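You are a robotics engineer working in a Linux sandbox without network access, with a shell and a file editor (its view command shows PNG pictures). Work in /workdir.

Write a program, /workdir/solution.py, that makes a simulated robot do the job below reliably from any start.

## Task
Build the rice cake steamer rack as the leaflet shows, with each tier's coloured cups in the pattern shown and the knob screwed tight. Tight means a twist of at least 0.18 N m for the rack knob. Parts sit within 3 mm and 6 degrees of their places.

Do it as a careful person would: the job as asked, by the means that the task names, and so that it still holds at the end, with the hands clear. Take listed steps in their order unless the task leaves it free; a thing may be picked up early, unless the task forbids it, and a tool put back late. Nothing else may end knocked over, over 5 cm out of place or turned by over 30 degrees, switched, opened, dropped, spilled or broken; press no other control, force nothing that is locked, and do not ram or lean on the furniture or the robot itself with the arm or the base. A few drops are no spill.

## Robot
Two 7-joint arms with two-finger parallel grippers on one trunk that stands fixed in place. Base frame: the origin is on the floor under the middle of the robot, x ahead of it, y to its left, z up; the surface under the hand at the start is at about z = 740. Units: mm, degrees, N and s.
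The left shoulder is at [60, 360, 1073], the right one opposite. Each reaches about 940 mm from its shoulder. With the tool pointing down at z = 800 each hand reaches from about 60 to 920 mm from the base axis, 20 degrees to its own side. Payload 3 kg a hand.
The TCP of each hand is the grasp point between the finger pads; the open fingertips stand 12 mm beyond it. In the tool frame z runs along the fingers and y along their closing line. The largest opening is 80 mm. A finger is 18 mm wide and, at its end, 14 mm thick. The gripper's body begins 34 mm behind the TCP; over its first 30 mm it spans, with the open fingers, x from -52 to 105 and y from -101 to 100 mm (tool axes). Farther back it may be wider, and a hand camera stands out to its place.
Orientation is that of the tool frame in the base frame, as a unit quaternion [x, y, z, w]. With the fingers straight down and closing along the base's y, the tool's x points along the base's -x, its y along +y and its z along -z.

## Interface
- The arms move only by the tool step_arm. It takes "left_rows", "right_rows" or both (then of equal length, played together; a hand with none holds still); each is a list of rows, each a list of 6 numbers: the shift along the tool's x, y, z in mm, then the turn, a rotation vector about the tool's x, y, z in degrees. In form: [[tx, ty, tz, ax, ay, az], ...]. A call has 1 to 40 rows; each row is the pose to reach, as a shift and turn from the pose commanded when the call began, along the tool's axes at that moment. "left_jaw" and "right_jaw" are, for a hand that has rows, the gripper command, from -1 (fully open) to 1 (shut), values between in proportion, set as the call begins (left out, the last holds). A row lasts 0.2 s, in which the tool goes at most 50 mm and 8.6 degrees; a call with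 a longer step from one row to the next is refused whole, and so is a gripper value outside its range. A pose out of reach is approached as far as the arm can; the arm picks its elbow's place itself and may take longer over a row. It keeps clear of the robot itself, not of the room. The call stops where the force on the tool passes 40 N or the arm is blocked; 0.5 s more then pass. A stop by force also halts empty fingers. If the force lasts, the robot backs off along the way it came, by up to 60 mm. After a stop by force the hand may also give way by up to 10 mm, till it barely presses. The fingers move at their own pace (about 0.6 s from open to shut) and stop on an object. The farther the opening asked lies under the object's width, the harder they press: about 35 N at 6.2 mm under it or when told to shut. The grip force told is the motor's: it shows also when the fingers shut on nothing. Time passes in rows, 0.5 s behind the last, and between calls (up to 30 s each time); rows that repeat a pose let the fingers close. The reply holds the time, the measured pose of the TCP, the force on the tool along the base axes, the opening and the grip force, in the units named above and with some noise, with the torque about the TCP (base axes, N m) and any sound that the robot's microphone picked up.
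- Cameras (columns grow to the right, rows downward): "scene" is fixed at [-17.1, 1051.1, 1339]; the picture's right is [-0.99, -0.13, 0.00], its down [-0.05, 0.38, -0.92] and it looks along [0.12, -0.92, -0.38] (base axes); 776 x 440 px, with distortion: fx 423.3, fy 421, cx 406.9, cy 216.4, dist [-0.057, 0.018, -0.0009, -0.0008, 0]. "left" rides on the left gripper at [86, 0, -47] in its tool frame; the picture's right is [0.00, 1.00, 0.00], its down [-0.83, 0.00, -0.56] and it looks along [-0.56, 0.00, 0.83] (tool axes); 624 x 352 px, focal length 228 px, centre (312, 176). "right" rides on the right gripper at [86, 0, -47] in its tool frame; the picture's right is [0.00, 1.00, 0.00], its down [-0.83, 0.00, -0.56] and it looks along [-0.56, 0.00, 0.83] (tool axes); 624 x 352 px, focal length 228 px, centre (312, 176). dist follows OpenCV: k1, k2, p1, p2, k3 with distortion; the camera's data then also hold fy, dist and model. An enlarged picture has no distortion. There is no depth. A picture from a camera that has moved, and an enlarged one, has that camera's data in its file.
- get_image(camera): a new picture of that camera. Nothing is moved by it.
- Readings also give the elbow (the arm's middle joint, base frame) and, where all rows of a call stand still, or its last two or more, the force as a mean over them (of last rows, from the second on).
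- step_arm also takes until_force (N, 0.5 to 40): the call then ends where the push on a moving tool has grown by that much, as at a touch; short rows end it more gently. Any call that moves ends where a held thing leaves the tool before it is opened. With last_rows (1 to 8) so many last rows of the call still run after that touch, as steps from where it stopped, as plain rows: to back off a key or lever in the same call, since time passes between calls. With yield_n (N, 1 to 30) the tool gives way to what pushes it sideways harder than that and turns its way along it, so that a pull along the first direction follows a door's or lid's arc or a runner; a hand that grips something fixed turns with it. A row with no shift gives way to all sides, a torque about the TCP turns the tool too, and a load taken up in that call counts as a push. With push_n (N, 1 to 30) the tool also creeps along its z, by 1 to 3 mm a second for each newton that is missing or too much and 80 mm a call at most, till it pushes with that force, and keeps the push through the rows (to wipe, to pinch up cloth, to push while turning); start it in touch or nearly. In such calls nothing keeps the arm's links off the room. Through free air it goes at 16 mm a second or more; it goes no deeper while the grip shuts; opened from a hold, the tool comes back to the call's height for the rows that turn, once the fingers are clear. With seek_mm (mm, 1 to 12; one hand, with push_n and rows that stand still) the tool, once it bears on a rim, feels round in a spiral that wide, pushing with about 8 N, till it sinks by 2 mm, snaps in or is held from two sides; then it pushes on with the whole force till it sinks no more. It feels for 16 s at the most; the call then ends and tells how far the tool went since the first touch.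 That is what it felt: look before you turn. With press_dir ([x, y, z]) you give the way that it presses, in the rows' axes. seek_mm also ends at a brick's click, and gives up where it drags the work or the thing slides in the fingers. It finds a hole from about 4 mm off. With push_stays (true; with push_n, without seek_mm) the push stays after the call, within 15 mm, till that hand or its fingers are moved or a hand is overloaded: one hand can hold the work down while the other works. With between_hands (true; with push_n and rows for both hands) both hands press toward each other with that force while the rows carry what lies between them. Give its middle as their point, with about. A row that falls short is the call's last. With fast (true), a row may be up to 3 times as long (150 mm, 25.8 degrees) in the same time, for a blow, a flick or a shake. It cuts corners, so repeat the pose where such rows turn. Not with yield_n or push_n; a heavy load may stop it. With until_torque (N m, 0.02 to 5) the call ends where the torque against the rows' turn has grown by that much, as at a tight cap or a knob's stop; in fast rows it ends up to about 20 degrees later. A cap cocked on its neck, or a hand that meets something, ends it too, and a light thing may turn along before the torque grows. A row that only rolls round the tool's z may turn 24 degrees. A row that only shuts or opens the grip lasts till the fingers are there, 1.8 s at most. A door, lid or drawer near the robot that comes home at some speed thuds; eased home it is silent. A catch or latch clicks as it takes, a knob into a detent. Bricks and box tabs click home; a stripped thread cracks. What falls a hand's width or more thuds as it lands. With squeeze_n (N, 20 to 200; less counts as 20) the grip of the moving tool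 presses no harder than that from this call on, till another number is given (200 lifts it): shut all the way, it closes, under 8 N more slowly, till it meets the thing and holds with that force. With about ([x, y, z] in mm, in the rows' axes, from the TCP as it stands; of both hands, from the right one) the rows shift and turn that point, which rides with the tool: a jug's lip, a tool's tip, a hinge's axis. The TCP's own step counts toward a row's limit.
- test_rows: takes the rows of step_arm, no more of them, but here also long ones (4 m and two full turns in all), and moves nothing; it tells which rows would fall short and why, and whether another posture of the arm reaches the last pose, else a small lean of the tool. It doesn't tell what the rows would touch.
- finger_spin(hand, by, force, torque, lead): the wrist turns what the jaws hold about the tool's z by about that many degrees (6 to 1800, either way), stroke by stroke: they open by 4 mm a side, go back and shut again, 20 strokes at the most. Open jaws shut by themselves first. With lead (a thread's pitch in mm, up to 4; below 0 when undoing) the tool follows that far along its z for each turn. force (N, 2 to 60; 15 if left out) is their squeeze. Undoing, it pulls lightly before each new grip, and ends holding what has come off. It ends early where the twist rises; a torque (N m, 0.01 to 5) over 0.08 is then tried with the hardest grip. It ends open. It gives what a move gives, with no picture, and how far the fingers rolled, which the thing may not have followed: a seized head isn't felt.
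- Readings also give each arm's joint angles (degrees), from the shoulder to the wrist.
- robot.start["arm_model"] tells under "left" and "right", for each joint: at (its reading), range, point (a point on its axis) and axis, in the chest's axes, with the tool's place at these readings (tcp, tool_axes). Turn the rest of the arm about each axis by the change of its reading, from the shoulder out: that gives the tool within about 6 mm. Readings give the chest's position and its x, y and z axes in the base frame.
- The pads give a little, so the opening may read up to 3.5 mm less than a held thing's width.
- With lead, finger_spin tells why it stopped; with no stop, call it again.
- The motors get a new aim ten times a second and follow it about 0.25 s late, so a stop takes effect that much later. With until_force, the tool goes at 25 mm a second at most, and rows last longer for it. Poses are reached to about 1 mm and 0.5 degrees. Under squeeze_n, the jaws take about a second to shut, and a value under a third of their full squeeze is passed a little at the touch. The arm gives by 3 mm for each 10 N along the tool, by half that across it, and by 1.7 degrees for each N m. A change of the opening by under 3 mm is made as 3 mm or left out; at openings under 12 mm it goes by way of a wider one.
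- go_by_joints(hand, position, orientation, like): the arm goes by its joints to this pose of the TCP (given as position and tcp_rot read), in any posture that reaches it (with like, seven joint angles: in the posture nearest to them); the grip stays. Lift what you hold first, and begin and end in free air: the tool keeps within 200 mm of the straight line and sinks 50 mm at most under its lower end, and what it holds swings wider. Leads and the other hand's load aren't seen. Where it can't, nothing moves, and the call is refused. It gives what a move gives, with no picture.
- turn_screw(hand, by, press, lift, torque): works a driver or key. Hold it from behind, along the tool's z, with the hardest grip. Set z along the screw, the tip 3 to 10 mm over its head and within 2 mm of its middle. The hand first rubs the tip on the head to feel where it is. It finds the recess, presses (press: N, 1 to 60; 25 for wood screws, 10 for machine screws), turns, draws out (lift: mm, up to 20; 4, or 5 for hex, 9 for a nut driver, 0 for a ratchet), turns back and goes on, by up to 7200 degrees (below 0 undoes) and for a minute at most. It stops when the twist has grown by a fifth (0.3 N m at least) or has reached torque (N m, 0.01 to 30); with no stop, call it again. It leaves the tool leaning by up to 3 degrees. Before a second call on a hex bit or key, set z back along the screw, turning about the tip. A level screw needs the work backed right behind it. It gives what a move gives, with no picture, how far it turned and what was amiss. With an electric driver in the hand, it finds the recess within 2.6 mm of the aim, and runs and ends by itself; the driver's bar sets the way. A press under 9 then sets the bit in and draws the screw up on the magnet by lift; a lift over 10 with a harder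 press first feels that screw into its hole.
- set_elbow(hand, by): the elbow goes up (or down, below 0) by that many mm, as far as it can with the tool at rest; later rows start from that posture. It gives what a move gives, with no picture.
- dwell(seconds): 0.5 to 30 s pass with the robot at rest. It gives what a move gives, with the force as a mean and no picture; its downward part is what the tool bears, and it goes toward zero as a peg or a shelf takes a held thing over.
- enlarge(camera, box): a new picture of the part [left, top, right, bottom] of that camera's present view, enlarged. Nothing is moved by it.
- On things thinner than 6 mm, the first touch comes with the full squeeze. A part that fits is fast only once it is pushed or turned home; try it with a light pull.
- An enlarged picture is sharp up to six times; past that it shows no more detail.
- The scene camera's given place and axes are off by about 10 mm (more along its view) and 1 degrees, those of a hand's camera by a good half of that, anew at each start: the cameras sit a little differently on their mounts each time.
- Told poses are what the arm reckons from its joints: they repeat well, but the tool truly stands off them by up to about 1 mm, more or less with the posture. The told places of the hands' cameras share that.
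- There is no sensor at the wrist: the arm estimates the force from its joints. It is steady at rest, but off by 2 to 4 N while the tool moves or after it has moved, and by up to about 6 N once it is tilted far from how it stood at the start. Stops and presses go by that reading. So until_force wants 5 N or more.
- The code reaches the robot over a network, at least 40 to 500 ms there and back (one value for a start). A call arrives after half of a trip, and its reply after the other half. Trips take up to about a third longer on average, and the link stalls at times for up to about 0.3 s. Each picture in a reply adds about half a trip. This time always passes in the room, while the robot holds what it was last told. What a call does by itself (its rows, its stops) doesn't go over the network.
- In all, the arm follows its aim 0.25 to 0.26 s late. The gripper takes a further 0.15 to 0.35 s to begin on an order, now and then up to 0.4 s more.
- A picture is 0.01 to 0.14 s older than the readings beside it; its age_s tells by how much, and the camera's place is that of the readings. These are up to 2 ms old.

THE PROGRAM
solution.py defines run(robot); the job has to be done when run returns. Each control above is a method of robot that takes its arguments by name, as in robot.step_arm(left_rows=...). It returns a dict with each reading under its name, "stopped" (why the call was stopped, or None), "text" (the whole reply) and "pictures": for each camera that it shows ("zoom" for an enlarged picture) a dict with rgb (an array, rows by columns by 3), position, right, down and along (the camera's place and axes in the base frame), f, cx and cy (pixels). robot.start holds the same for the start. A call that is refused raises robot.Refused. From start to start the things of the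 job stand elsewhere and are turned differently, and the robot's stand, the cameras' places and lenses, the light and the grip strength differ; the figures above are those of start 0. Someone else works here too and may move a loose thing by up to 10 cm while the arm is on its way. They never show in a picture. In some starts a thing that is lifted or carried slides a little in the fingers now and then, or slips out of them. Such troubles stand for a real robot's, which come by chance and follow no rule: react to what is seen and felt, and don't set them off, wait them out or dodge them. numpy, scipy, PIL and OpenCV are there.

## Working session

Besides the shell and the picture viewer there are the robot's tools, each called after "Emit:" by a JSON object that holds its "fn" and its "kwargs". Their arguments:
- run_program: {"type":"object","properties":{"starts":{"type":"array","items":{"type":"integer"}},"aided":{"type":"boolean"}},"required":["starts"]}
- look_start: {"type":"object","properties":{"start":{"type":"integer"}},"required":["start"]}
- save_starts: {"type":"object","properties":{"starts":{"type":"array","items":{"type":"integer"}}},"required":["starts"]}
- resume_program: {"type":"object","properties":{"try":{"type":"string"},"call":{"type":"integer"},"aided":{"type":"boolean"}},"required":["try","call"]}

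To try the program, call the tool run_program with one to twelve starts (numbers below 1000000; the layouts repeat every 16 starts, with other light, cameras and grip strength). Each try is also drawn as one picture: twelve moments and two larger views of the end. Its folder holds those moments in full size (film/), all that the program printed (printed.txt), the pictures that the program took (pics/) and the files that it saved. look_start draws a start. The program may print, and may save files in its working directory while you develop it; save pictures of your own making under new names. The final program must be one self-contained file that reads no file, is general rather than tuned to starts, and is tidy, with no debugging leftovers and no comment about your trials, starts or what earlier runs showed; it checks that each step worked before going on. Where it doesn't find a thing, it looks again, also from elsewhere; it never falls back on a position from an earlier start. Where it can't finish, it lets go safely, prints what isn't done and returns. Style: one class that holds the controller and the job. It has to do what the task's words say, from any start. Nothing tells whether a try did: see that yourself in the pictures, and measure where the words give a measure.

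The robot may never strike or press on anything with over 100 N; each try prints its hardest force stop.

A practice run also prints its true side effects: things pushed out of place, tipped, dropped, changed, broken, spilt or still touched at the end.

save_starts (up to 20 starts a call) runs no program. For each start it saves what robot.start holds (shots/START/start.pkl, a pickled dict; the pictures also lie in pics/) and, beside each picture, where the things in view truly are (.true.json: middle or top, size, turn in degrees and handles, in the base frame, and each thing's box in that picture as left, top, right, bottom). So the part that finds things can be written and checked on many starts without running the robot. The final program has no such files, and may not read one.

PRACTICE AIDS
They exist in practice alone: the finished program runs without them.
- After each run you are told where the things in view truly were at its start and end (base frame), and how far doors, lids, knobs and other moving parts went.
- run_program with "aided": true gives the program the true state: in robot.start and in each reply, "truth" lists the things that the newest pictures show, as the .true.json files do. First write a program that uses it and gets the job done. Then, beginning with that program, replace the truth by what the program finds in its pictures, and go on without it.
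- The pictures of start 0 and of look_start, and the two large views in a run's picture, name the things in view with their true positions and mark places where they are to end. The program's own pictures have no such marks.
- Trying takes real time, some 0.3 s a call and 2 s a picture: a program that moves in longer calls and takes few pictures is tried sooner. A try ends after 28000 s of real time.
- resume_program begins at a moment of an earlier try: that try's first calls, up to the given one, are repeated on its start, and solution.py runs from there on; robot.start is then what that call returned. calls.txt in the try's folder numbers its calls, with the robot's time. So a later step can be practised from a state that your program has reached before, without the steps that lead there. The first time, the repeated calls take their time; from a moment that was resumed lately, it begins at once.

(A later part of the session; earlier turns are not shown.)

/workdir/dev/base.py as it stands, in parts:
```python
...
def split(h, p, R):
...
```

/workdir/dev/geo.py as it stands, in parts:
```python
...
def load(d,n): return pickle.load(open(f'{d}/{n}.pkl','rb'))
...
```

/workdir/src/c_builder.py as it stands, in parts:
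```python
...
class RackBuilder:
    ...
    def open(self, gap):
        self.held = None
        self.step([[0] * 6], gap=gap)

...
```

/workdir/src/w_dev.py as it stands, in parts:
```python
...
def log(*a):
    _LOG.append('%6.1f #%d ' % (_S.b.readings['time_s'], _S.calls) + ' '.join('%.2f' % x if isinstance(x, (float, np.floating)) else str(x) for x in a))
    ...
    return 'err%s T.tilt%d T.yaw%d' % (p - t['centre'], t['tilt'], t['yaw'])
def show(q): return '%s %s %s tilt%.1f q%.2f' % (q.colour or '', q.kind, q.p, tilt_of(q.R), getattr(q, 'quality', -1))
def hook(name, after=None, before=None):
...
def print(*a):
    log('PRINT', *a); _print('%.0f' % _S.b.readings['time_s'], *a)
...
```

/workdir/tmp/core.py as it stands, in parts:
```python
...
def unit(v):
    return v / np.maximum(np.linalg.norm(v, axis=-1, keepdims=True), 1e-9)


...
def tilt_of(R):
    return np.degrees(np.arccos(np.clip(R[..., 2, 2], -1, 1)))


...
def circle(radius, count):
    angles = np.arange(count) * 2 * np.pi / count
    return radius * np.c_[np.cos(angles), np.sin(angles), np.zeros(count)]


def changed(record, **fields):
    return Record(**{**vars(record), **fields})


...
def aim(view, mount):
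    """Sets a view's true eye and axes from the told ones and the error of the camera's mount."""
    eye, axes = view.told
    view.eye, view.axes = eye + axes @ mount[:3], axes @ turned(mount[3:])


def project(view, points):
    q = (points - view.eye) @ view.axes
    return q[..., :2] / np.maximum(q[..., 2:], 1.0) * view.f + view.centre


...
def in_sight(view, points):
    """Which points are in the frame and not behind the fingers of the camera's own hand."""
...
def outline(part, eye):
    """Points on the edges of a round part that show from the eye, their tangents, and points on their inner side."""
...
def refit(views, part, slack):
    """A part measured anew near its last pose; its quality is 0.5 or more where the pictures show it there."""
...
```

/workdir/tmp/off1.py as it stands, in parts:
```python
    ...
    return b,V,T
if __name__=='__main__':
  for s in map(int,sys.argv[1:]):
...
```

```bash
cd /workdir && python - <<'E'
import pickle,numpy as np
for s in (32,33,37):
    V,m=pickle.load(open(f'runs/012_start{s}/views.pkl','rb'))
    print(s,len(V),[ (v['call'],v['held']['kind'][0]+str(v['held']['colour'])[:2]) for v in V if v['held']])
print(V[20]['truth'][:3])
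E
```

```text
32 238 [(51, 'cgr'), (70, 'cpi'), (73, 'cpi'), (99, 'cpi'), (116, 'cgr'), (140, 'cgr'), (143, 'cgr'), (165, 'cpi'), (240, 'sNo'), (470, 'cpi'), (508, 'cpi'), (540, 'tNo'), (564, 'cye'), (581, 'cye'), (618, 'cpu'), (636, 'cpu'), (656, 'cye'), (675, 'cye'), (697, 'kNo'), (700, 'kNo')]
33 90 [(46, 'cgr'), (65, 'cpi'), (89, 'cpi'), (108, 'cgr'), (125, 'cgr'), (147, 'cpi'), (173, 'sNo'), (175, 'sNo'), (177, 'sNo'), (179, 'sNo'), (209, 'tNo'), (239, 'cye'), (261, 'cye'), (283, 'cpu'), (309, 'cpu'), (330, 'cye'), (355, 'cye'), (381, 'kNo')]
37 130 [(48, 'cgr'), (69, 'cpi'), (94, 'cpi'), (115, 'cgr'), (131, 'cgr'), (169, 'cpi'), (170, 'cpi'), (207, 'cpi'), (271, 'sNo'), (293, 'tNo'), (317, 'cye'), (347, 'cye'), (369, 'cpu'), (384, 'cpu'), (406, 'cye'), (423, 'cye'), (449, 'kNo')]
[{'name': 'steamer rack base', 'centre': [579.0, 30.0, 800.0], 'size': [190.0, 190.0, 120.0], 'yaw': -89.0, 'tilt': 0, 'foot_top_z': [740.0, 860.0]}, {'name': 'pink cake cup', 'centre': [484.0, 409.0, 758.0], 'size': [49.0, 47.0, 28.0], 'yaw': -89.0, 'tilt': 19, 'foot_top_z': [737.0, 780.0]}, {'name': 'green cake cup', 'centre': [520.0, 206.0, 762.0], 'size': [49.0, 47.0, 28.0], 'yaw': -80.0, 'tilt': 0, 'foot_top_z': [748.0, 776.0]}]
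```

```bash
cd /workdir && mkdir -p tmp && cat > tmp/lv.py <<'E'
import pickle,glob,numpy as np,cv2,sys
sys.path.insert(0,'/workdir/tmp')
from core import *
np.set_printoptions(precision=1,suppress=True,linewidth=200)
def load(run):
    V,m=pickle.load(open(f'/workdir/runs/{run}/views.pkl','rb'))
    return V,m
def mkview(run,d,m):
    f=[x for x in glob.glob(f'/workdir/runs/{run}/pics/{d["call"]:03d}_*.png')]
    rgb=cv2.imread(f[0])[...,::-1].astype(np.float32)
    v=Record(hand=d['hand'],told=d['told'],tool=d['tool'],gap=d['gap'],rgb=rgb,grey=np.log(rgb.mean(2)+8),maps={},f=d['f'],centre=d['centre'],truth=d['truth'],call=d['call'])
    aim(v,m.get(d['hand'],np.zeros(6)))
    return v
def true_of(d,kind,colour,p):
    c=[t for t in d['truth'] if {'base':'rack base'}.get(kind,kind) in t['name'] and (not colour or colour in t['name']) and 'yaw' in t]
    return min(c,key=lambda t:np.linalg.norm(np.array(t['centre'])-p)) if c else None
def draw(v,part,scale=3,box=None,col=(0,0,255)):
    im=cv2.resize(v.rgb[...,::-1].astype(np.uint8),None,fx=scale,fy=scale,interpolation=cv2.INTER_CUBIC)
    for q,c in part:
        pts=outline(q,v.eye)[0]; ok=in_sight(v,pts)
        for (x,y) in (project(v,pts[ok])+.5)*scale: cv2.circle(im,(int(x),int(y)),1,c,-1)
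    if box is not None: im=im[box[1]*scale:box[3]*scale,box[0]*scale:box[2]*scale]
    return im
E
cat > tmp/h1.py <<'E'
from lv import *
ims=[]
for run in ('012_start32','012_start33','012_start37'):
    V,m=load(run)
    for d in V:
        if d['held'] and d['held']['kind'] in('cup','knob'):
            h=Record(**d['held']); p,R=d['tool']
            t=true_of(d,h.kind,h.colour,p)
            v=mkview(run,d,m)
            g=changed(h,p=p+R@h.p,R=R@h.R)
            f=refit([v],g,(2,2,4))
            print(run[-2:],d['call'],d['hand'][0],h.colour,'nom',h.p,'true',t and (np.array(t['centre'])-p)@R,t and t['tilt'],'fit',(f.p-p)@R,'%.1f q%.2f'%(tilt_of(f.R),f.quality),'gap',d['gap'])
            if (run[-2:],d['call']) in (('37',317),('37',69),('37',369),('32',51),('33',239),('33',381)): ims.append(draw(v,[(g,(255,0,0)),(f,(0,0,255))],2,(160,90,460,352)))
cv2.imwrite('/workdir/tmp/m.png',np.vstack([np.hstack(ims[:3]),np.hstack(ims[3:])]))
E
cd tmp && python h1.py
```

```text
Traceback (most recent call last):
  File "/workdir/tmp/h1.py", line 9, in <module>
    v=mkview(run,d,m)
  File "/workdir/tmp/lv.py", line 10, in mkview
    rgb=cv2.imread(f[0])[...,::-1].astype(np.float32)
                   ~^^^
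IndexError: list index out of range
```

```bash
cd /workdir && ls runs/012_start32/ runs/012_start32/pics | grep -v json | tr '\n' ' ' | cut -c1-900; echo; ls runs/012_start32/pics | wc -l; ls runs/012_start33/pics | wc -l; python -c "
import pickle
V,m=pickle.load(open('runs/012_start32/views.pkl','rb'));print([v['call'] for v in V][:40])"; sed -n 1,8p runs/012_start32/calls.txt | cut -c1-160
```

```text
runs/012_start32/: calls.txt dev.txt film film.png pics printed.txt solution.py views.pkl  runs/012_start32/pics: 000_left.png 000_right.png 000_scene.png 003_left.png 006_left.png 008_left.png 010_left.png 014_right.png 016_right.png 019_right.png 021_right.png 024_zoom.png 026_zoom.png 029_zoom.png 031_zoom.png 035_zoom.png 038_zoom.png 040_zoom.png 043_zoom.png 047_right.png 050_zoom.png 064_right.png 075_right.png 077_right.png 080_zoom.png 087_right.png 091_right.png 102_right.png 106_left.png 108_zoom.png 121_left.png 128_left.png 130_left.png 133_zoom.png 141_left.png 151_left.png 153_left.png 155_zoom.png 167_left.png 171_left.png 178_left.png 181_left.png 183_zoom.png 195_left.png 206_left.png 208_left.png 210_left.png 212_left.png 214_left.png 217_left.png 219_left.png 222_right.png 224_right.png 226_right.png 228_right.png 231_right.png 233_right.png 236_right.png 238_zoom.png

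482
186
[3, 5, 7, 9, 12, 14, 16, 18, 20, 22, 24, 26, 29, 31, 33, 35, 38, 40, 51, 60, 62, 64, 70, 73, 83, 86, 88, 99, 105, 107, 109, 116, 125, 127, 129, 140, 143, 150, 152, 154]
1 2.8 s step_arm
2 4.6 s step_arm
3 4.7 s get_image
4 6.8 s step_arm
5 6.9 s get_image
6 9.3 s step_arm
7 9.4 s get_image
8 11.5 s step_arm
```

```bash
cd /workdir && python - <<'E'
s=open('tmp/lv.py').read()
s=s.replace("    return V,m\n","    F=[x for x in sorted(glob.glob(f'/workdir/runs/{run}/pics/*.png'),key=lambda x:int(x.split('/')[-1].split('_')[0])) if '/000_' not in x]\n    assert len(F)==len(V),(len(F),len(V))\n    for d,f in zip(V,F): d['file']=f\n    return V,m\n",1)
s=s.replace("""    f=[x for x in glob.glob(f'/workdir/runs/{run}/pics/{d["call"]:03d}_*.png')]\n""","    f=[d['file']]\n")
open('tmp/lv.py','w').write(s)
E
cd tmp && python h1.py
```

```text
32 51 r green nom [-0.4  0.  11.7] true [-0.1 -0.5 12. ] 1 fit [-1.4 -1.1 13.1] 2.3 q0.56 gap 44.1
32 70 r pink nom [ 0.2  0.  11.9] true [-0.2 -0.6 12.2] 0 fit [-0.8 -0.7 12.8] 0.9 q0.54 gap 43.2
32 73 r pink nom [-7.3  1.7 17.3] true [-0.3 -0.3 12.1] 6 fit [-7.3  2.1 17.4] 1.5 q0.64 gap 43.2
32 99 l pink nom [-0.2  0.  12. ] true [-1.8 -0.5 11.8] 0 fit [-0.5 -1.1 12.3] 1.4 q0.54 gap 44.7
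32 116 l green nom [ 0.1  0.  12.4] true [-0.6  0.2 11.8] 1 fit [-2.  -0.2 13.3] 0.6 q0.65 gap 44.1
32 140 l green nom [-0.8  0.  11.8] true [-1.3 -0.1 10.9] 1 fit [-1.8 -0.7 12.1] 0.5 q0.62 gap 42.9
32 143 l green nom [-5.  -0.1 15.7] true [-1.3 -0.4 11.6] 9 fit [-5.1 -0.2 15.1] 2.8 q0.76 gap 42.9
32 165 l pink nom [ 1.6  0.  12. ] true [ 1.3  2.  10.4] 6 fit [-0.3  1.3 11.5] 5.9 q0.57 gap 44.1
32 470 r pink nom [ 4.7 -0.  10.8] true [ 3.9  0.3 10.9] 22 fit [ 4.  -0.7 11.7] 22.6 q0.65 gap 43.8
32 508 l pink nom [ 0.2  0.  11.8] true [-0.4 -0.  12.1] 1 fit [-1.5 -0.9 12.9] 0.9 q0.65 gap 44.7
32 564 r yellow nom [-0.1  0.  12. ] true [-1.  -0.3 11.9] 0 fit [-2.9 -0.3 13.9] 0.5 q0.76 gap 44.1
32 581 r yellow nom [-0.2  0.  12.1] true [-0.7 -0.2 11.8] 0 fit [-1.9 -1.1 13.5] 1.1 q0.66 gap 44.4
32 618 l purple nom [-0.4  0.  11.7] true [-0.4 -0.7 11.8] 0 fit [-2.2  0.1 12.9] 0.1 q0.67 gap 43.8
32 636 l purple nom [ 0.  -0.  12.3] true [-0.7  0.1 12.5] 1 fit [-1.7 -0.5 13. ] 1.2 q0.59 gap 42.9
32 656 l yellow nom [-0.3  0.  12.1] true [-0.7 -0.3 11.8] 1 fit [-3.1  0.  13.1] 0.3 q0.87 gap 43.5
32 675 l yellow nom [ 0.2  0.  11.9] true [-0.8  0.2 11.2] 1 fit [-2.8 -0.2 13.1] 0.5 q0.84 gap 44.7
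32 697 l None nom [ 2.9 -0.  10.2] true [ 3.7 -0.4 11.8] 4 fit [ 3.6 -0.6 12.4] 2.3 q0.53 gap 34.5
32 700 l None nom [ 3.6 -0.3 12.7] true [ 4.2 -0.4 11.6] 10 fit [ 3.5 -0.2 12.7] 0.3 q0.65 gap 34.5
33 46 l green nom [-0.1 -0.  11.8] true [ 2.  -0.1 12.1] 0 fit [-0.9 -0.7 13.6] 0.4 q0.79 gap 45.1
33 65 l pink nom [-0.2  0.  11.9] true [ 0.7 -0.5 11.7] 1 fit [-1.7 -0.9 13.8] 0.3 q0.80 gap 44.0
33 89 l pink nom [-0.1  0.  11.8] true [ 0.7 -1.4 11.2] 1 fit [-1.1 -1.4 12.4] 1.6 q0.63 gap 43.8
33 108 l green nom [ 0.5 -0.  12.1] true [ 1.7  0.4 12. ] 0 fit [-0.4 -0.2 13.2] 2.0 q0.55 gap 44.3
33 125 l green nom [ 1.7 -0.  12.1] true [ 3.6 -0.7  9.4] 1 fit [ 0.5 -1.2 12. ] 0.6 q0.57 gap 44.8
33 147 r pink nom [ 1.9  0.  11.8] true [ 2.   0.2 10.7] 1 fit [ 0.1  0.5 12.9] 0.5 q0.72 gap 43.8
33 239 l yellow nom [ 0.5  0.  12.3] true [ 1.5 -0.3 12.8] 0 fit [-0.8 -0.5 13.7] 0.8 q0.89 gap 43.5
33 261 l yellow nom [-0.  -0.  12.2] true [ 2.  -0.7 11.8] 0 fit [-1.7 -0.7 14. ] 0.2 q0.91 gap 43.8
33 283 l purple nom [-0.  -0.  11.7] true [ 1.3 -0.2 12.3] 1 fit [-1.4 -0.6 13.5] 1.5 q0.76 gap 43.2
33 309 l purple nom [ 0.9 -0.  11.8] true [ 1.2 -0.1 12.1] 1 fit [-0.8 -0.9 13.4] 1.2 q0.70 gap 43.8
33 330 l yellow nom [ 1.7 -0.  12. ] true [ 3.6 -0.  11.1] 1 fit [-0.3 -0.5 13.2] 0.1 q0.82 gap 45.0
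33 355 l yellow nom [-3.  -0.  11.5] true [-3.  -0.9 11.4] 1 fit [-5.8 -0.5 13.1] 1.5 q0.72 gap 45.1
33 381 l None nom [-1.6  0.  12.1] true [ 0.3 -0.8 11.7] 0 fit [-2.7 -0.7 13.3] 2.7 q0.91 gap 34.2
37 48 l green nom [ 0.4  0.  12.2] true [ 1.3 -0.6 10.9] 1 fit [-2.   0.3 13. ] 0.5 q0.80 gap 45.0
37 69 l pink nom [ 0.3  0.  11.8] true [-1.  -0.4 11. ] 1 fit [-1.1  0.3 11.8] 1.1 q0.58 gap 43.6
37 94 l pink nom [ 0.2 -0.  12.1] true [-1.4  0.7 11. ] 5 fit [-1.4  1.4 10.8] 4.0 q0.49 gap 43.4
37 115 l green nom [-0.3 -0.  11.8] true [ 0.8 -0.1 11.4] 1 fit [-1.2 -0.2 12.6] 0.9 q0.46 gap 45.1
37 131 l green nom [-0.   0.  12.3] true [-0.  -0.7 13. ] 0 fit [-2.5  0.3 13.7] 0.4 q0.71 gap 44.8
37 169 l pink nom [ 0.1  0.  11.8] true [ 1.4  0.1 11.9] 4 fit [ 0.   1.4 12.3] 4.4 q0.70 gap 44.4
37 170 l pink nom [ 0.   1.4 12.3] true [ 1.9  0.8 11.9] 4 fit [ 0.1  1.6 12.3] 4.8 q0.67 gap 44.4
37 207 l pink nom [-0.3 -0.  12.2] true [ 1.  -0.6 10.5] 0 fit [-1.5  0.5 11.1] 1.9 q0.64 gap 43.4
37 317 r yellow nom [-0.4  0.  12.1] true [-2.   0.2 11.3] 0 fit [-1.3 -1.7 12.8] 4.5 q0.43 gap 44.6
37 347 r yellow nom [ 0.   0.  12.2] true [-0.2  0.  10.7] 1 fit [-2.  -0.6 11.9] 1.4 q0.55 gap 45.2
37 369 l purple nom [-0.1  0.  12.3] true [ 0.5  1.  11.8] 9 fit [-0.9  1.4 12.8] 7.3 q0.28 gap 43.3
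37 384 l purple nom [-0.2  0.  11.9] true [-0.1  0.7 11.4] 5 fit [-0.3  0.3 11.9] 2.9 q0.26 gap 43.3
37 406 l yellow nom [-0.1  0.  11.7] true [-0.4 -0.8 11.7] 0 fit [-1.4 -0.4 11.8] 2.3 q0.73 gap 45.2
37 423 l yellow nom [-0.1  0.  11.7] true [-0.6 -0.4 12.2] 1 fit [-1.  -0.2 12.5] 2.7 q0.58 gap 44.4
37 449 r None nom [ 2.7 -0.  10.7] true [2.4 0.5 8.9] 1 fit [ 1.4 -0.2 10.1] 1.1 q0.49 gap 34.3
```

View /workdir/tmp/m.png

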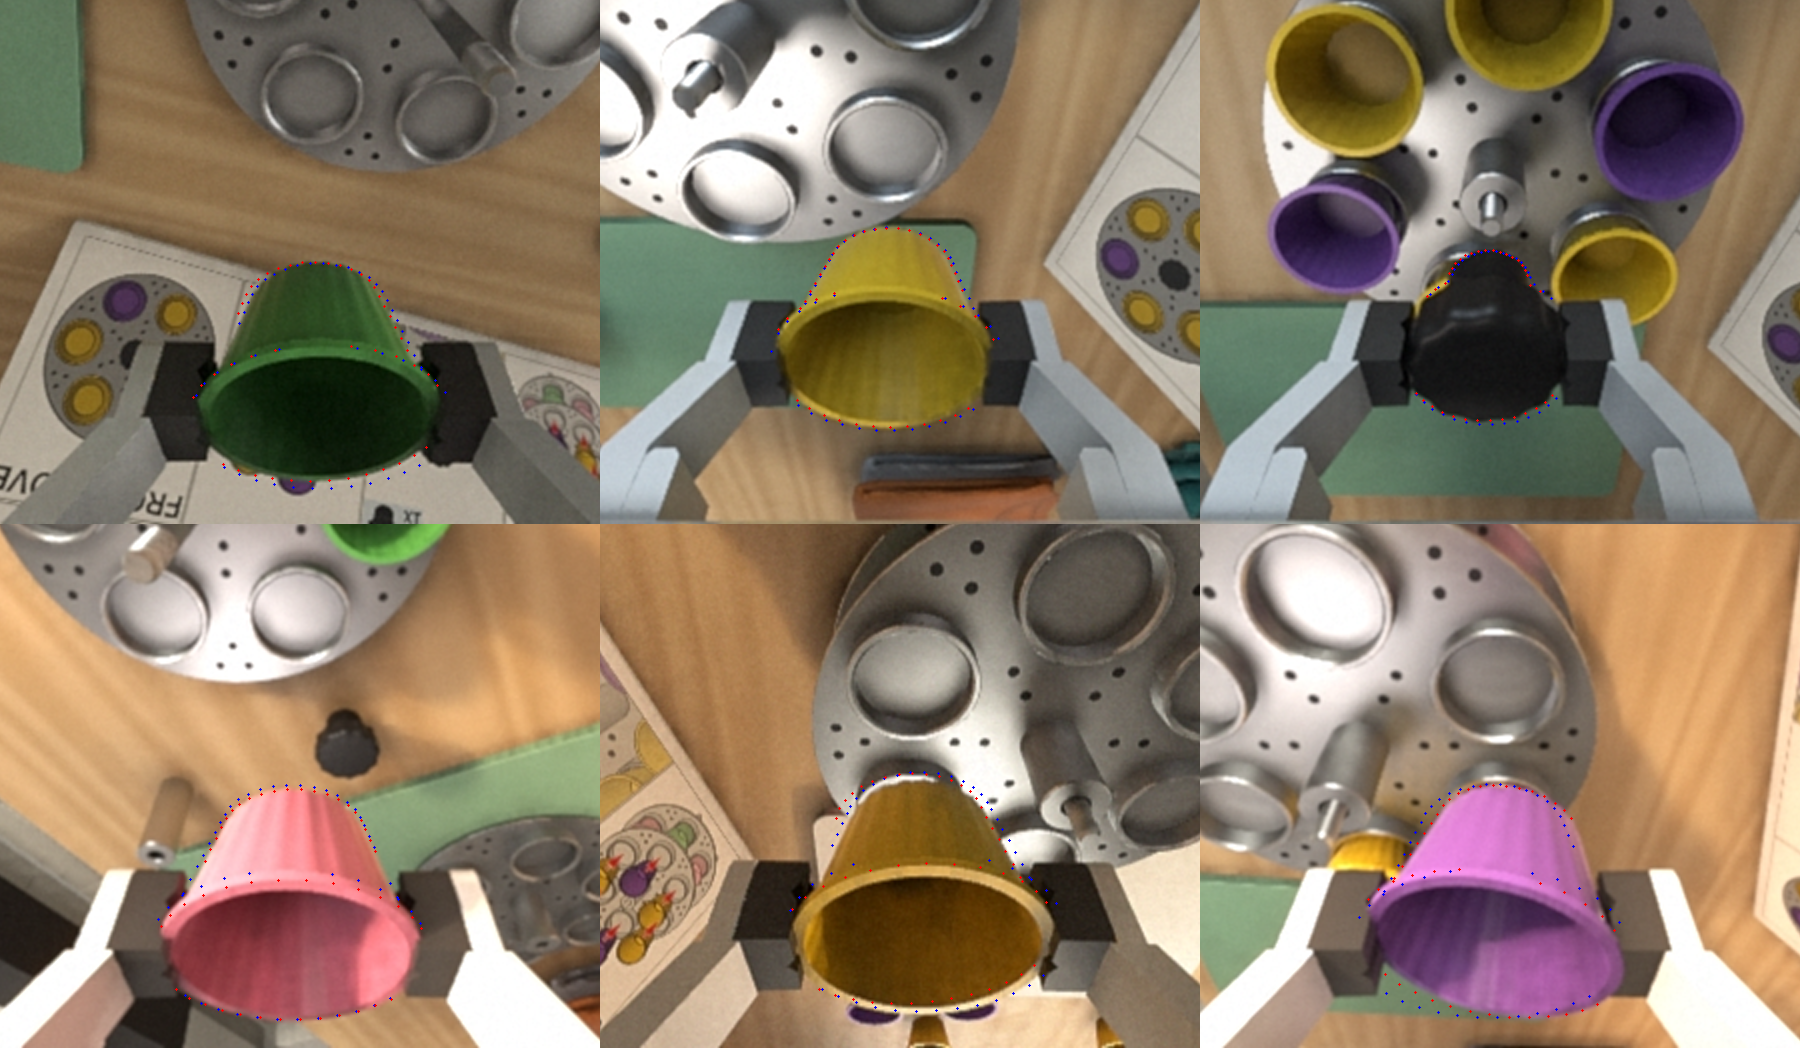

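```bash
cd /workdir/tmp && cat > h2.py <<'E'
from lv import *
import core
_out=core.outline
def outline2(part,eye):
    A=getattr(part,'A',None)
    if A is None: return _out(part,eye)
    pts,tan,inner=_out(part,part.p+np.linalg.solve(A,eye-part.p))
    return part.p+(pts-part.p)@A.T,unit(tan@A.T),part.p+(inner-part.p)@A.T
core.outline=outline2
import lv; lv.outline=outline2
data=[]
for run in ('012_start32','012_start33','012_start37'):
    V,m=load(run)
    for d in V:
        if d['held'] and d['held']['kind']=='cup' and (run[-2:],d['call']) not in (('32',73),('32',143),('32',470)):
            h=Record(**d['held']); p,R=d['tool']
            t=true_of(d,h.kind,h.colour,p)
            data.append((run,d,mkview(run,d,m),changed(h,p=p+R@h.p,R=R@h.R),t))
if __name__=='__main__':
  for sx,sy,sz in [(1,1,1),(1,.97,1),(1,.94,1),(1,.91,1),(.98,.94,1),(1.02,.94,1),(1.04,.94,1),(.98,.97,1),(1.02,.97,1),(.97,.97,.97),(1,.94,.97)]:
    Q,E=[],[]
    for run,d,v,g,t in data:
        p,R=d['tool']
        f=refit([v],changed(g,A=R@np.diag([sx,sy,sz])@R.T),(2,2,6))
        Q.append(f.quality); E.append((f.p-t['centre'])@R)
    print(sx,sy,sz,'q%.3f'%np.mean(Q),np.mean(E,0),np.std(E,0))
E
python h2.py
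```

```text
1 1 1 q0.649 [-1.6 -0.1  1.2] [1.1 0.7 0.6]
1 0.97 1 q0.692 [-1.5  0.   1.2] [0.9 0.6 0.6]
1 0.94 1 q0.658 [-0.5  0.1  0.8] [0.8 0.5 0.6]
1 0.91 1 q0.602 [0.1 0.2 0.4] [1.1 0.6 0.7]
0.98 0.94 1 q0.697 [-0.4  0.1  0.7] [0.8 0.5 0.7]
1.02 0.94 1 q0.617 [-0.5  0.1  0.8] [0.9 0.6 0.6]
1.04 0.94 1 q0.599 [-0.7  0.1  0.8] [0.9 0.6 0.6]
0.98 0.97 1 q0.692 [-1.2  0.1  1.1] [0.9 0.6 0.6]
1.02 0.97 1 q0.686 [-1.7  0.   1.3] [0.9 0.6 0.6]
0.97 0.97 0.97 q0.686 [-0.5  0.1  0.4] [0.8 0.5 0.6]
1 0.94 0.97 q0.710 [-0.2  0.1  0.2] [0.8 0.5 0.7]
```

```bash
cd /workdir/tmp && cat > h3.py <<'E'
from h2 import *
ims=[]
for run,d,v,g,t in data:
    p,R=d['tool']
    best=[]
    for sx in (.96,.98,1,1.02):
      for sy in (.9,.92,.94,.96,.98):
        for sz in (.97,1):
            f=refit([v],changed(g,A=R@np.diag([sx,sy,sz])@R.T),(1.5,1.5,6))
            best.append((f.quality,sx,sy,sz,f))
    best.sort(key=lambda b:-b[0]); b=best[0]
    print(run[-2:],d['call'],g.colour,d['gap'],'q%.2f'%b[0],np.round(np.mean([x[1:4] for x in best[:4]],0),3).tolist(),(b[4].p-t['centre'])@R)
    if (run[-2:],d['call']) in (('37',317),('37',69),('37',369),('32',51),('33',239),('32',656)): ims.append(draw(v,[(b[4],(0,0,255))],4,(235,190,390,352)))
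cv2.imwrite('/workdir/tmp/m.png',np.vstack([np.hstack(ims[:3]),np.hstack(ims[3:])]))
E
python h3.py
```

```text
32 51 green 44.1 q0.76 [0.97, 0.93, 0.985] [0.4 0.2 0.5]
32 70 pink 43.2 q0.68 [0.985, 0.96, 0.978] [-0.2  0.4  0.3]
32 99 pink 44.7 q0.66 [0.985, 0.935, 0.97] [ 2.2  0.5 -0.5]
32 116 green 44.1 q0.73 [0.975, 0.955, 0.978] [ 0.2 -0.2  0.4]
32 140 green 42.9 q0.75 [0.995, 0.94, 0.985] [1.4 0.2 0.2]
32 165 pink 44.1 q0.69 [1.005, 0.905, 0.992] [-1.2 -0.   0.5]
32 508 pink 44.7 q0.74 [0.985, 0.925, 0.978] [ 0.3 -0.1 -0.1]
32 564 yellow 44.1 q0.89 [1.0, 0.955, 0.97] [-0.4  0.   1. ]
32 581 yellow 44.4 q0.73 [0.97, 0.93, 0.97] [ 0.3 -0.2  0.8]
32 618 purple 43.8 q0.79 [1.005, 0.96, 0.978] [-1.5  0.6  1.1]
32 636 purple 42.9 q0.69 [0.98, 0.935, 0.978] [ 0.9  0.1 -0.6]
32 656 yellow 43.5 q0.91 [0.99, 0.96, 1.0] [-1.4  0.2  0.9]
32 675 yellow 44.7 q0.88 [1.0, 0.97, 0.97] [-0.2 -0.3  0.7]
33 46 green 45.1 q0.86 [0.99, 0.94, 0.978] [-0.9 -0.6  0.3]
33 65 pink 44.0 q0.83 [0.975, 0.95, 0.992] [-0.5 -0.5  1. ]
33 89 pink 43.8 q0.69 [0.985, 0.95, 0.978] [ 0.2  0.4 -0. ]
33 108 green 44.3 q0.70 [0.975, 0.93, 0.978] [-0.2 -1.2  0.3]
33 125 green 44.8 q0.66 [0.985, 0.935, 0.978] [-1.5  0.2  1.6]
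33 147 pink 43.8 q0.79 [0.99, 0.96, 0.97] [0.3 0.3 0.7]
33 239 yellow 43.5 q0.97 [0.985, 0.945, 0.97] [ 0.4 -0.3 -0.9]
33 261 yellow 43.8 q0.96 [0.985, 0.955, 0.97] [-0.9  0.1  0.3]
33 283 purple 43.2 q0.83 [0.965, 0.945, 0.978] [-0.2 -0.5 -0.2]
33 309 purple 43.8 q0.82 [0.975, 0.935, 0.97] [-0.  -0.4 -0. ]
33 330 yellow 45.0 q0.79 [0.985, 0.96, 0.978] [-1.4 -0.4  0.3]
33 355 yellow 45.1 q0.82 [0.975, 0.95, 0.97] [-0.8  0.6  0.3]
37 48 green 45.0 q0.83 [0.975, 0.95, 0.97] [-0.4  0.9  0.5]
37 69 pink 43.6 q0.63 [0.985, 0.93, 0.978] [0.7 1.  0.7]
37 94 pink 43.4 q0.62 [0.98, 0.93, 0.97] [ 1.4  0.9 -1.2]
37 115 green 45.1 q0.60 [0.98, 0.94, 0.978] [-0.1  0.3  0.2]
37 131 green 44.8 q0.76 [1.0, 0.955, 0.97] [ 0.5  1.  -0.8]
37 169 pink 44.4 q0.69 [0.99, 0.98, 1.0] [-1.4  1.1  0.5]
37 170 pink 44.4 q0.70 [0.99, 0.98, 1.0] [-1.8  0.5  0.4]
37 207 pink 43.4 q0.66 [1.005, 0.98, 0.992] [-1.9  0.9  0.4]
37 317 yellow 44.6 q0.58 [0.97, 0.915, 0.978] [ 1.1 -0.6  1.7]
37 347 yellow 45.2 q0.64 [0.97, 0.935, 0.985] [ 0.1 -0.2  0.6]
37 369 purple 43.3 q0.43 [0.985, 0.955, 0.985] [-0.5  0.6  0.7]
37 384 purple 43.3 q0.34 [1.0, 0.955, 0.97] [-0.2  0.6  0.9]
37 406 yellow 45.2 q0.90 [0.975, 0.955, 0.992] [-0.1  0.8 -0.3]
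37 423 yellow 44.4 q0.69 [0.965, 0.96, 0.97] [ 1.  -0.2 -0. ]
```

View /workdir/tmp/m.png

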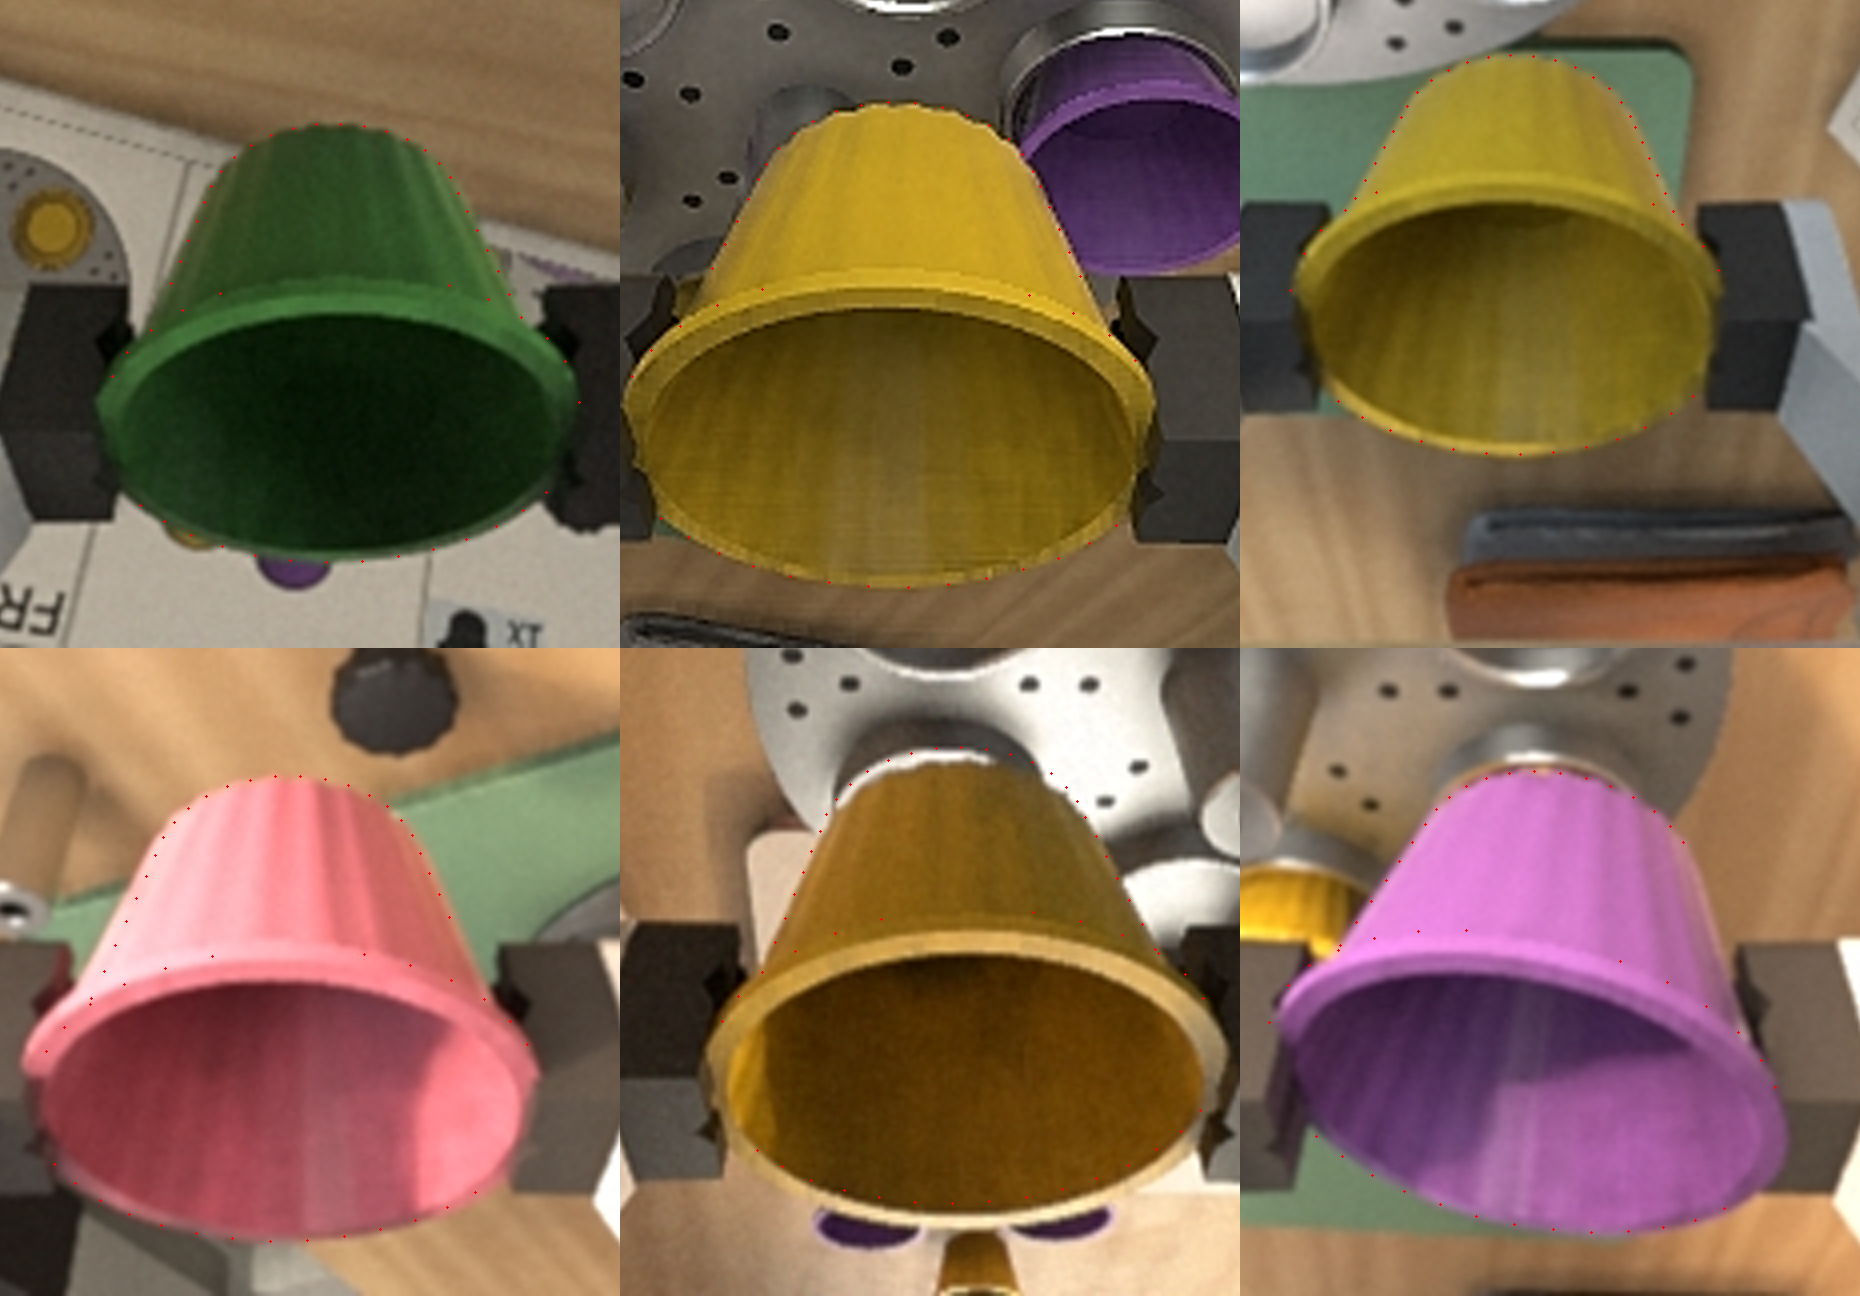

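```bash
cd /workdir && ls runs shots | tr '\n' ' '; ls shots/3 shots/3/pics; sed -n 1,30p tmp/off1.py | cut -c1-220; python -c "
import json;t=json.load(open('shots/3/pics/000_left.true.json'));print(str(t)[:700])"
```

```text
runs: 002_start0 003_start0 004_start0 005_start17 005_start18 005_start22 005_start23 005_start25 005_start28 005_start29 005_start30 006_start5 007_start5 008_start5 009_start5 010_start5 011_start5 012_start32 012_start33 012_start37  shots: 0 1 10 11 12 13 14 15 2 3 4 5 6 7 8 9 shots/3:
pics
start.pkl

shots/3/pics:
000_left.json
000_left.png
000_left.true.json
000_right.json
000_right.png
000_right.true.json
000_scene.json
000_scene.png
000_scene.true.json
import sys,pickle,time; sys.path.insert(0,'tmp')
from core import *
import core
np.set_printoptions(precision=1,suppress=True,linewidth=220)
mounts=pickle.load(open('tmp/mounts.pkl','rb'))
def get(s,n,h=None):
    h=h or ('left' if 'left' in n or n.startswith('cup') else 'right')
    p,last,tr=pickle.load(open(f'runs/005_start{s}/{n}.pkl','rb'))
    rgb=np.asarray(p['rgb'],np.float32)
    v=Record(hand=h,told=camera_pose(p),tool=(np.array(last[h+'_position']),Rotation.from_quat(last[h+'_tcp_rot']).as_matrix()),gap=last[h+'_finger_gap'],rgb=rgb,grey=np.log(rgb.mean(2)+8),maps={},f=p['f'],centre=np.arra
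    aim(v,mounts[s,h]); return v
def truth(views):
    out={}
    for v in views:
        for t in v.truth:
            if 'yaw' in t: out[t['name'],tuple(np.round(np.array(t['centre'][:2])/3))if 'cup' in t['name'] else 0]=t
    return list(out.values())
def builder(s):
    V=[get(s,f'sur_{h}{i}') for h in ('left','right') for i in range(4)]; T=truth(V)
    b=RackBuilder(Record(start=pickle.load(open('shots/5/start.pkl','rb'))))
    B=[t for t in T if 'rack base' in t['name']][0]
    b.rack=Record(p=np.r_[B['centre'][:2],755.],yaw=B['yaw'],base_yaw=B['yaw'])
    b.leaflet=find_leaflet(V); b.spots=flat_spots(V)
    return b,V,T
if __name__=='__main__':
  for s in map(int,sys.argv[1:]):
    t0=time.time(); b,V,T=builder(s); b.find_loose(V,[])
    print(s,'%.0fs'%(time.time()-t0),len(b.loose),[(p.p,round(p.bore,2),p.count) for p in survey_plates(V)])
    for q in b.loose:
        t=min([t for t in T if q.kind in t['name']],key=lambda t:np.linalg.norm(q.p-t['centre']))
{'time_s': 0.0, 'things': [{'name': 'steamer rack base', 'centre': [572.0, -77.0, 800.0], 'size': [190.0, 190.0, 120.0], 'yaw': -101.0, 'tilt': 0, 'foot_top_z': [740.0, 860.0], 'box': [0, 38, 80, 161]}, {'name': 'pink cake cup', 'centre': [591.0, 230.0, 762.0], 'size': [49.0, 47.0, 28.0], 'yaw': -90.0, 'tilt': 0, 'foot_top_z': [748.0, 776.0], 'box': [199, 102, 237, 137]}, {'name': 'green cake cup', 'centre': [373.0, 135.0, 759.0], 'size': [49.0, 47.0, 28.0], 'yaw': 118.0, 'tilt': 20, 'foot_top_z': [734.0, 783.0]}, {'name': 'pink cake cup', 'centre': [458.0, 434.0, 754.0], 'size': [49.0, 47.0, 28.0], 'yaw': -60.0, 'tilt': 0, 'foot_top_z': [740.0, 768.0], 'box': [357, 0, 403, 27]}, {'name': 'g
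```

Emit:
{"fn": "save_starts", "kwargs": {"starts": [100,101,102,103,104,105,106,107,108,109,110,111,112,113,114,115,116,117,118,119]}}

```text
shots/100: start.pkl, pics/000_scene.true.json, pics/000_right.true.json, pics/000_left.true.json
shots/101: start.pkl, pics/000_scene.true.json, pics/000_right.true.json, pics/000_left.true.json
shots/102: start.pkl, pics/000_scene.true.json, pics/000_right.true.json, pics/000_left.true.json
shots/103: start.pkl, pics/000_scene.true.json, pics/000_right.true.json, pics/000_left.true.json
shots/104: start.pkl, pics/000_scene.true.json, pics/000_right.true.json, pics/000_left.true.json
shots/105: start.pkl, pics/000_scene.true.json, pics/000_right.true.json, pics/000_left.true.json
shots/106: start.pkl, pics/000_scene.true.json, pics/000_right.true.json, pics/000_left.true.json
shots/107: start.pkl, pics/000_scene.true.json, pics/000_right.true.json, pics/000_left.true.json
shots/108: start.pkl, pics/000_scene.true.json, pics/000_right.true.json, pics/000_left.true.json
shots/109: start.pkl, pics/000_scene.true.json, pics/000_right.true.json, pics/000_left.true.json
shots/110: start.pkl, pics/000_scene.true.json, pics/000_right.true.json, pics/000_left.true.json
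shots/111: start.pkl, pics/000_scene.true.json, pics/000_right.true.json, pics/000_left.true.json
shots/112: start.pkl, pics/000_scene.true.json, pics/000_right.true.json, pics/000_left.true.json
shots/113: start.pkl, pics/000_scene.true.json, pics/000_right.true.json, pics/000_left.true.json
shots/114: start.pkl, pics/000_scene.true.json, pics/000_right.true.json, pics/000_left.true.json
shots/115: start.pkl, pics/000_scene.true.json, pics/000_right.true.json, pics/000_left.true.json
shots/116: start.pkl, pics/000_scene.true.json, pics/000_right.true.json, pics/000_left.true.json
shots/117: start.pkl, pics/000_scene.true.json, pics/000_right.true.json, pics/000_left.true.json
shots/118: start.pkl, pics/000_scene.true.json, pics/000_right.true.json, pics/000_left.true.json
shots/119: start.pkl, pics/000_scene.true.json, pics/000_right.true.json, pics/000_left.true.json
```

Emit:
{"fn": "save_starts", "kwargs": {"starts": [120,121,122,123,124,125,126,127,128,129,130,131,132,133,134,135,136,137,138,139]}}

```text
shots/120: start.pkl, pics/000_scene.true.json, pics/000_right.true.json, pics/000_left.true.json
shots/121: start.pkl, pics/000_scene.true.json, pics/000_right.true.json, pics/000_left.true.json
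shots/122: start.pkl, pics/000_scene.true.json, pics/000_right.true.json, pics/000_left.true.json
shots/123: start.pkl, pics/000_scene.true.json, pics/000_right.true.json, pics/000_left.true.json
shots/124: start.pkl, pics/000_scene.true.json, pics/000_right.true.json, pics/000_left.true.json
shots/125: start.pkl, pics/000_scene.true.json, pics/000_right.true.json, pics/000_left.true.json
shots/126: start.pkl, pics/000_scene.true.json, pics/000_right.true.json, pics/000_left.true.json
shots/127: start.pkl, pics/000_scene.true.json, pics/000_right.true.json, pics/000_left.true.json
shots/128: start.pkl, pics/000_scene.true.json, pics/000_right.true.json, pics/000_left.true.json
shots/129: start.pkl, pics/000_scene.true.json, pics/000_right.true.json, pics/000_left.true.json
shots/130: start.pkl, pics/000_scene.true.json, pics/000_right.true.json, pics/000_left.true.json
shots/131: start.pkl, pics/000_scene.true.json, pics/000_right.true.json, pics/000_left.true.json
shots/132: start.pkl, pics/000_scene.true.json, pics/000_right.true.json, pics/000_left.true.json
shots/133: start.pkl, pics/000_scene.true.json, pics/000_right.true.json, pics/000_left.true.json
shots/134: start.pkl, pics/000_scene.true.json, pics/000_right.true.json, pics/000_left.true.json
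shots/135: start.pkl, pics/000_scene.true.json, pics/000_right.true.json, pics/000_left.true.json
shots/136: start.pkl, pics/000_scene.true.json, pics/000_right.true.json, pics/000_left.true.json
shots/137: start.pkl, pics/000_scene.true.json, pics/000_right.true.json, pics/000_left.true.json
shots/138: start.pkl, pics/000_scene.true.json, pics/000_right.true.json, pics/000_left.true.json
shots/139: start.pkl, pics/000_scene.true.json, pics/000_right.true.json, pics/000_left.true.json
```

```bash
cd /workdir/tmp && cat > c1.py <<'E'
import cv2,numpy as np
S=list(range(100,140))+[0,1]
ims=[cv2.resize(cv2.imread(f'../shots/{s}/pics/000_left.png'),(312,176),interpolation=cv2.INTER_AREA) for s in S]
for s,im in zip(S,ims): cv2.putText(im,str(s),(3,14),0,.5,(255,255,255),1)
cv2.imwrite('m.png',np.vstack([np.hstack(ims[i:i+6]) for i in range(0,42,6)]))
E
python c1.py
```

```text
(no output)
```

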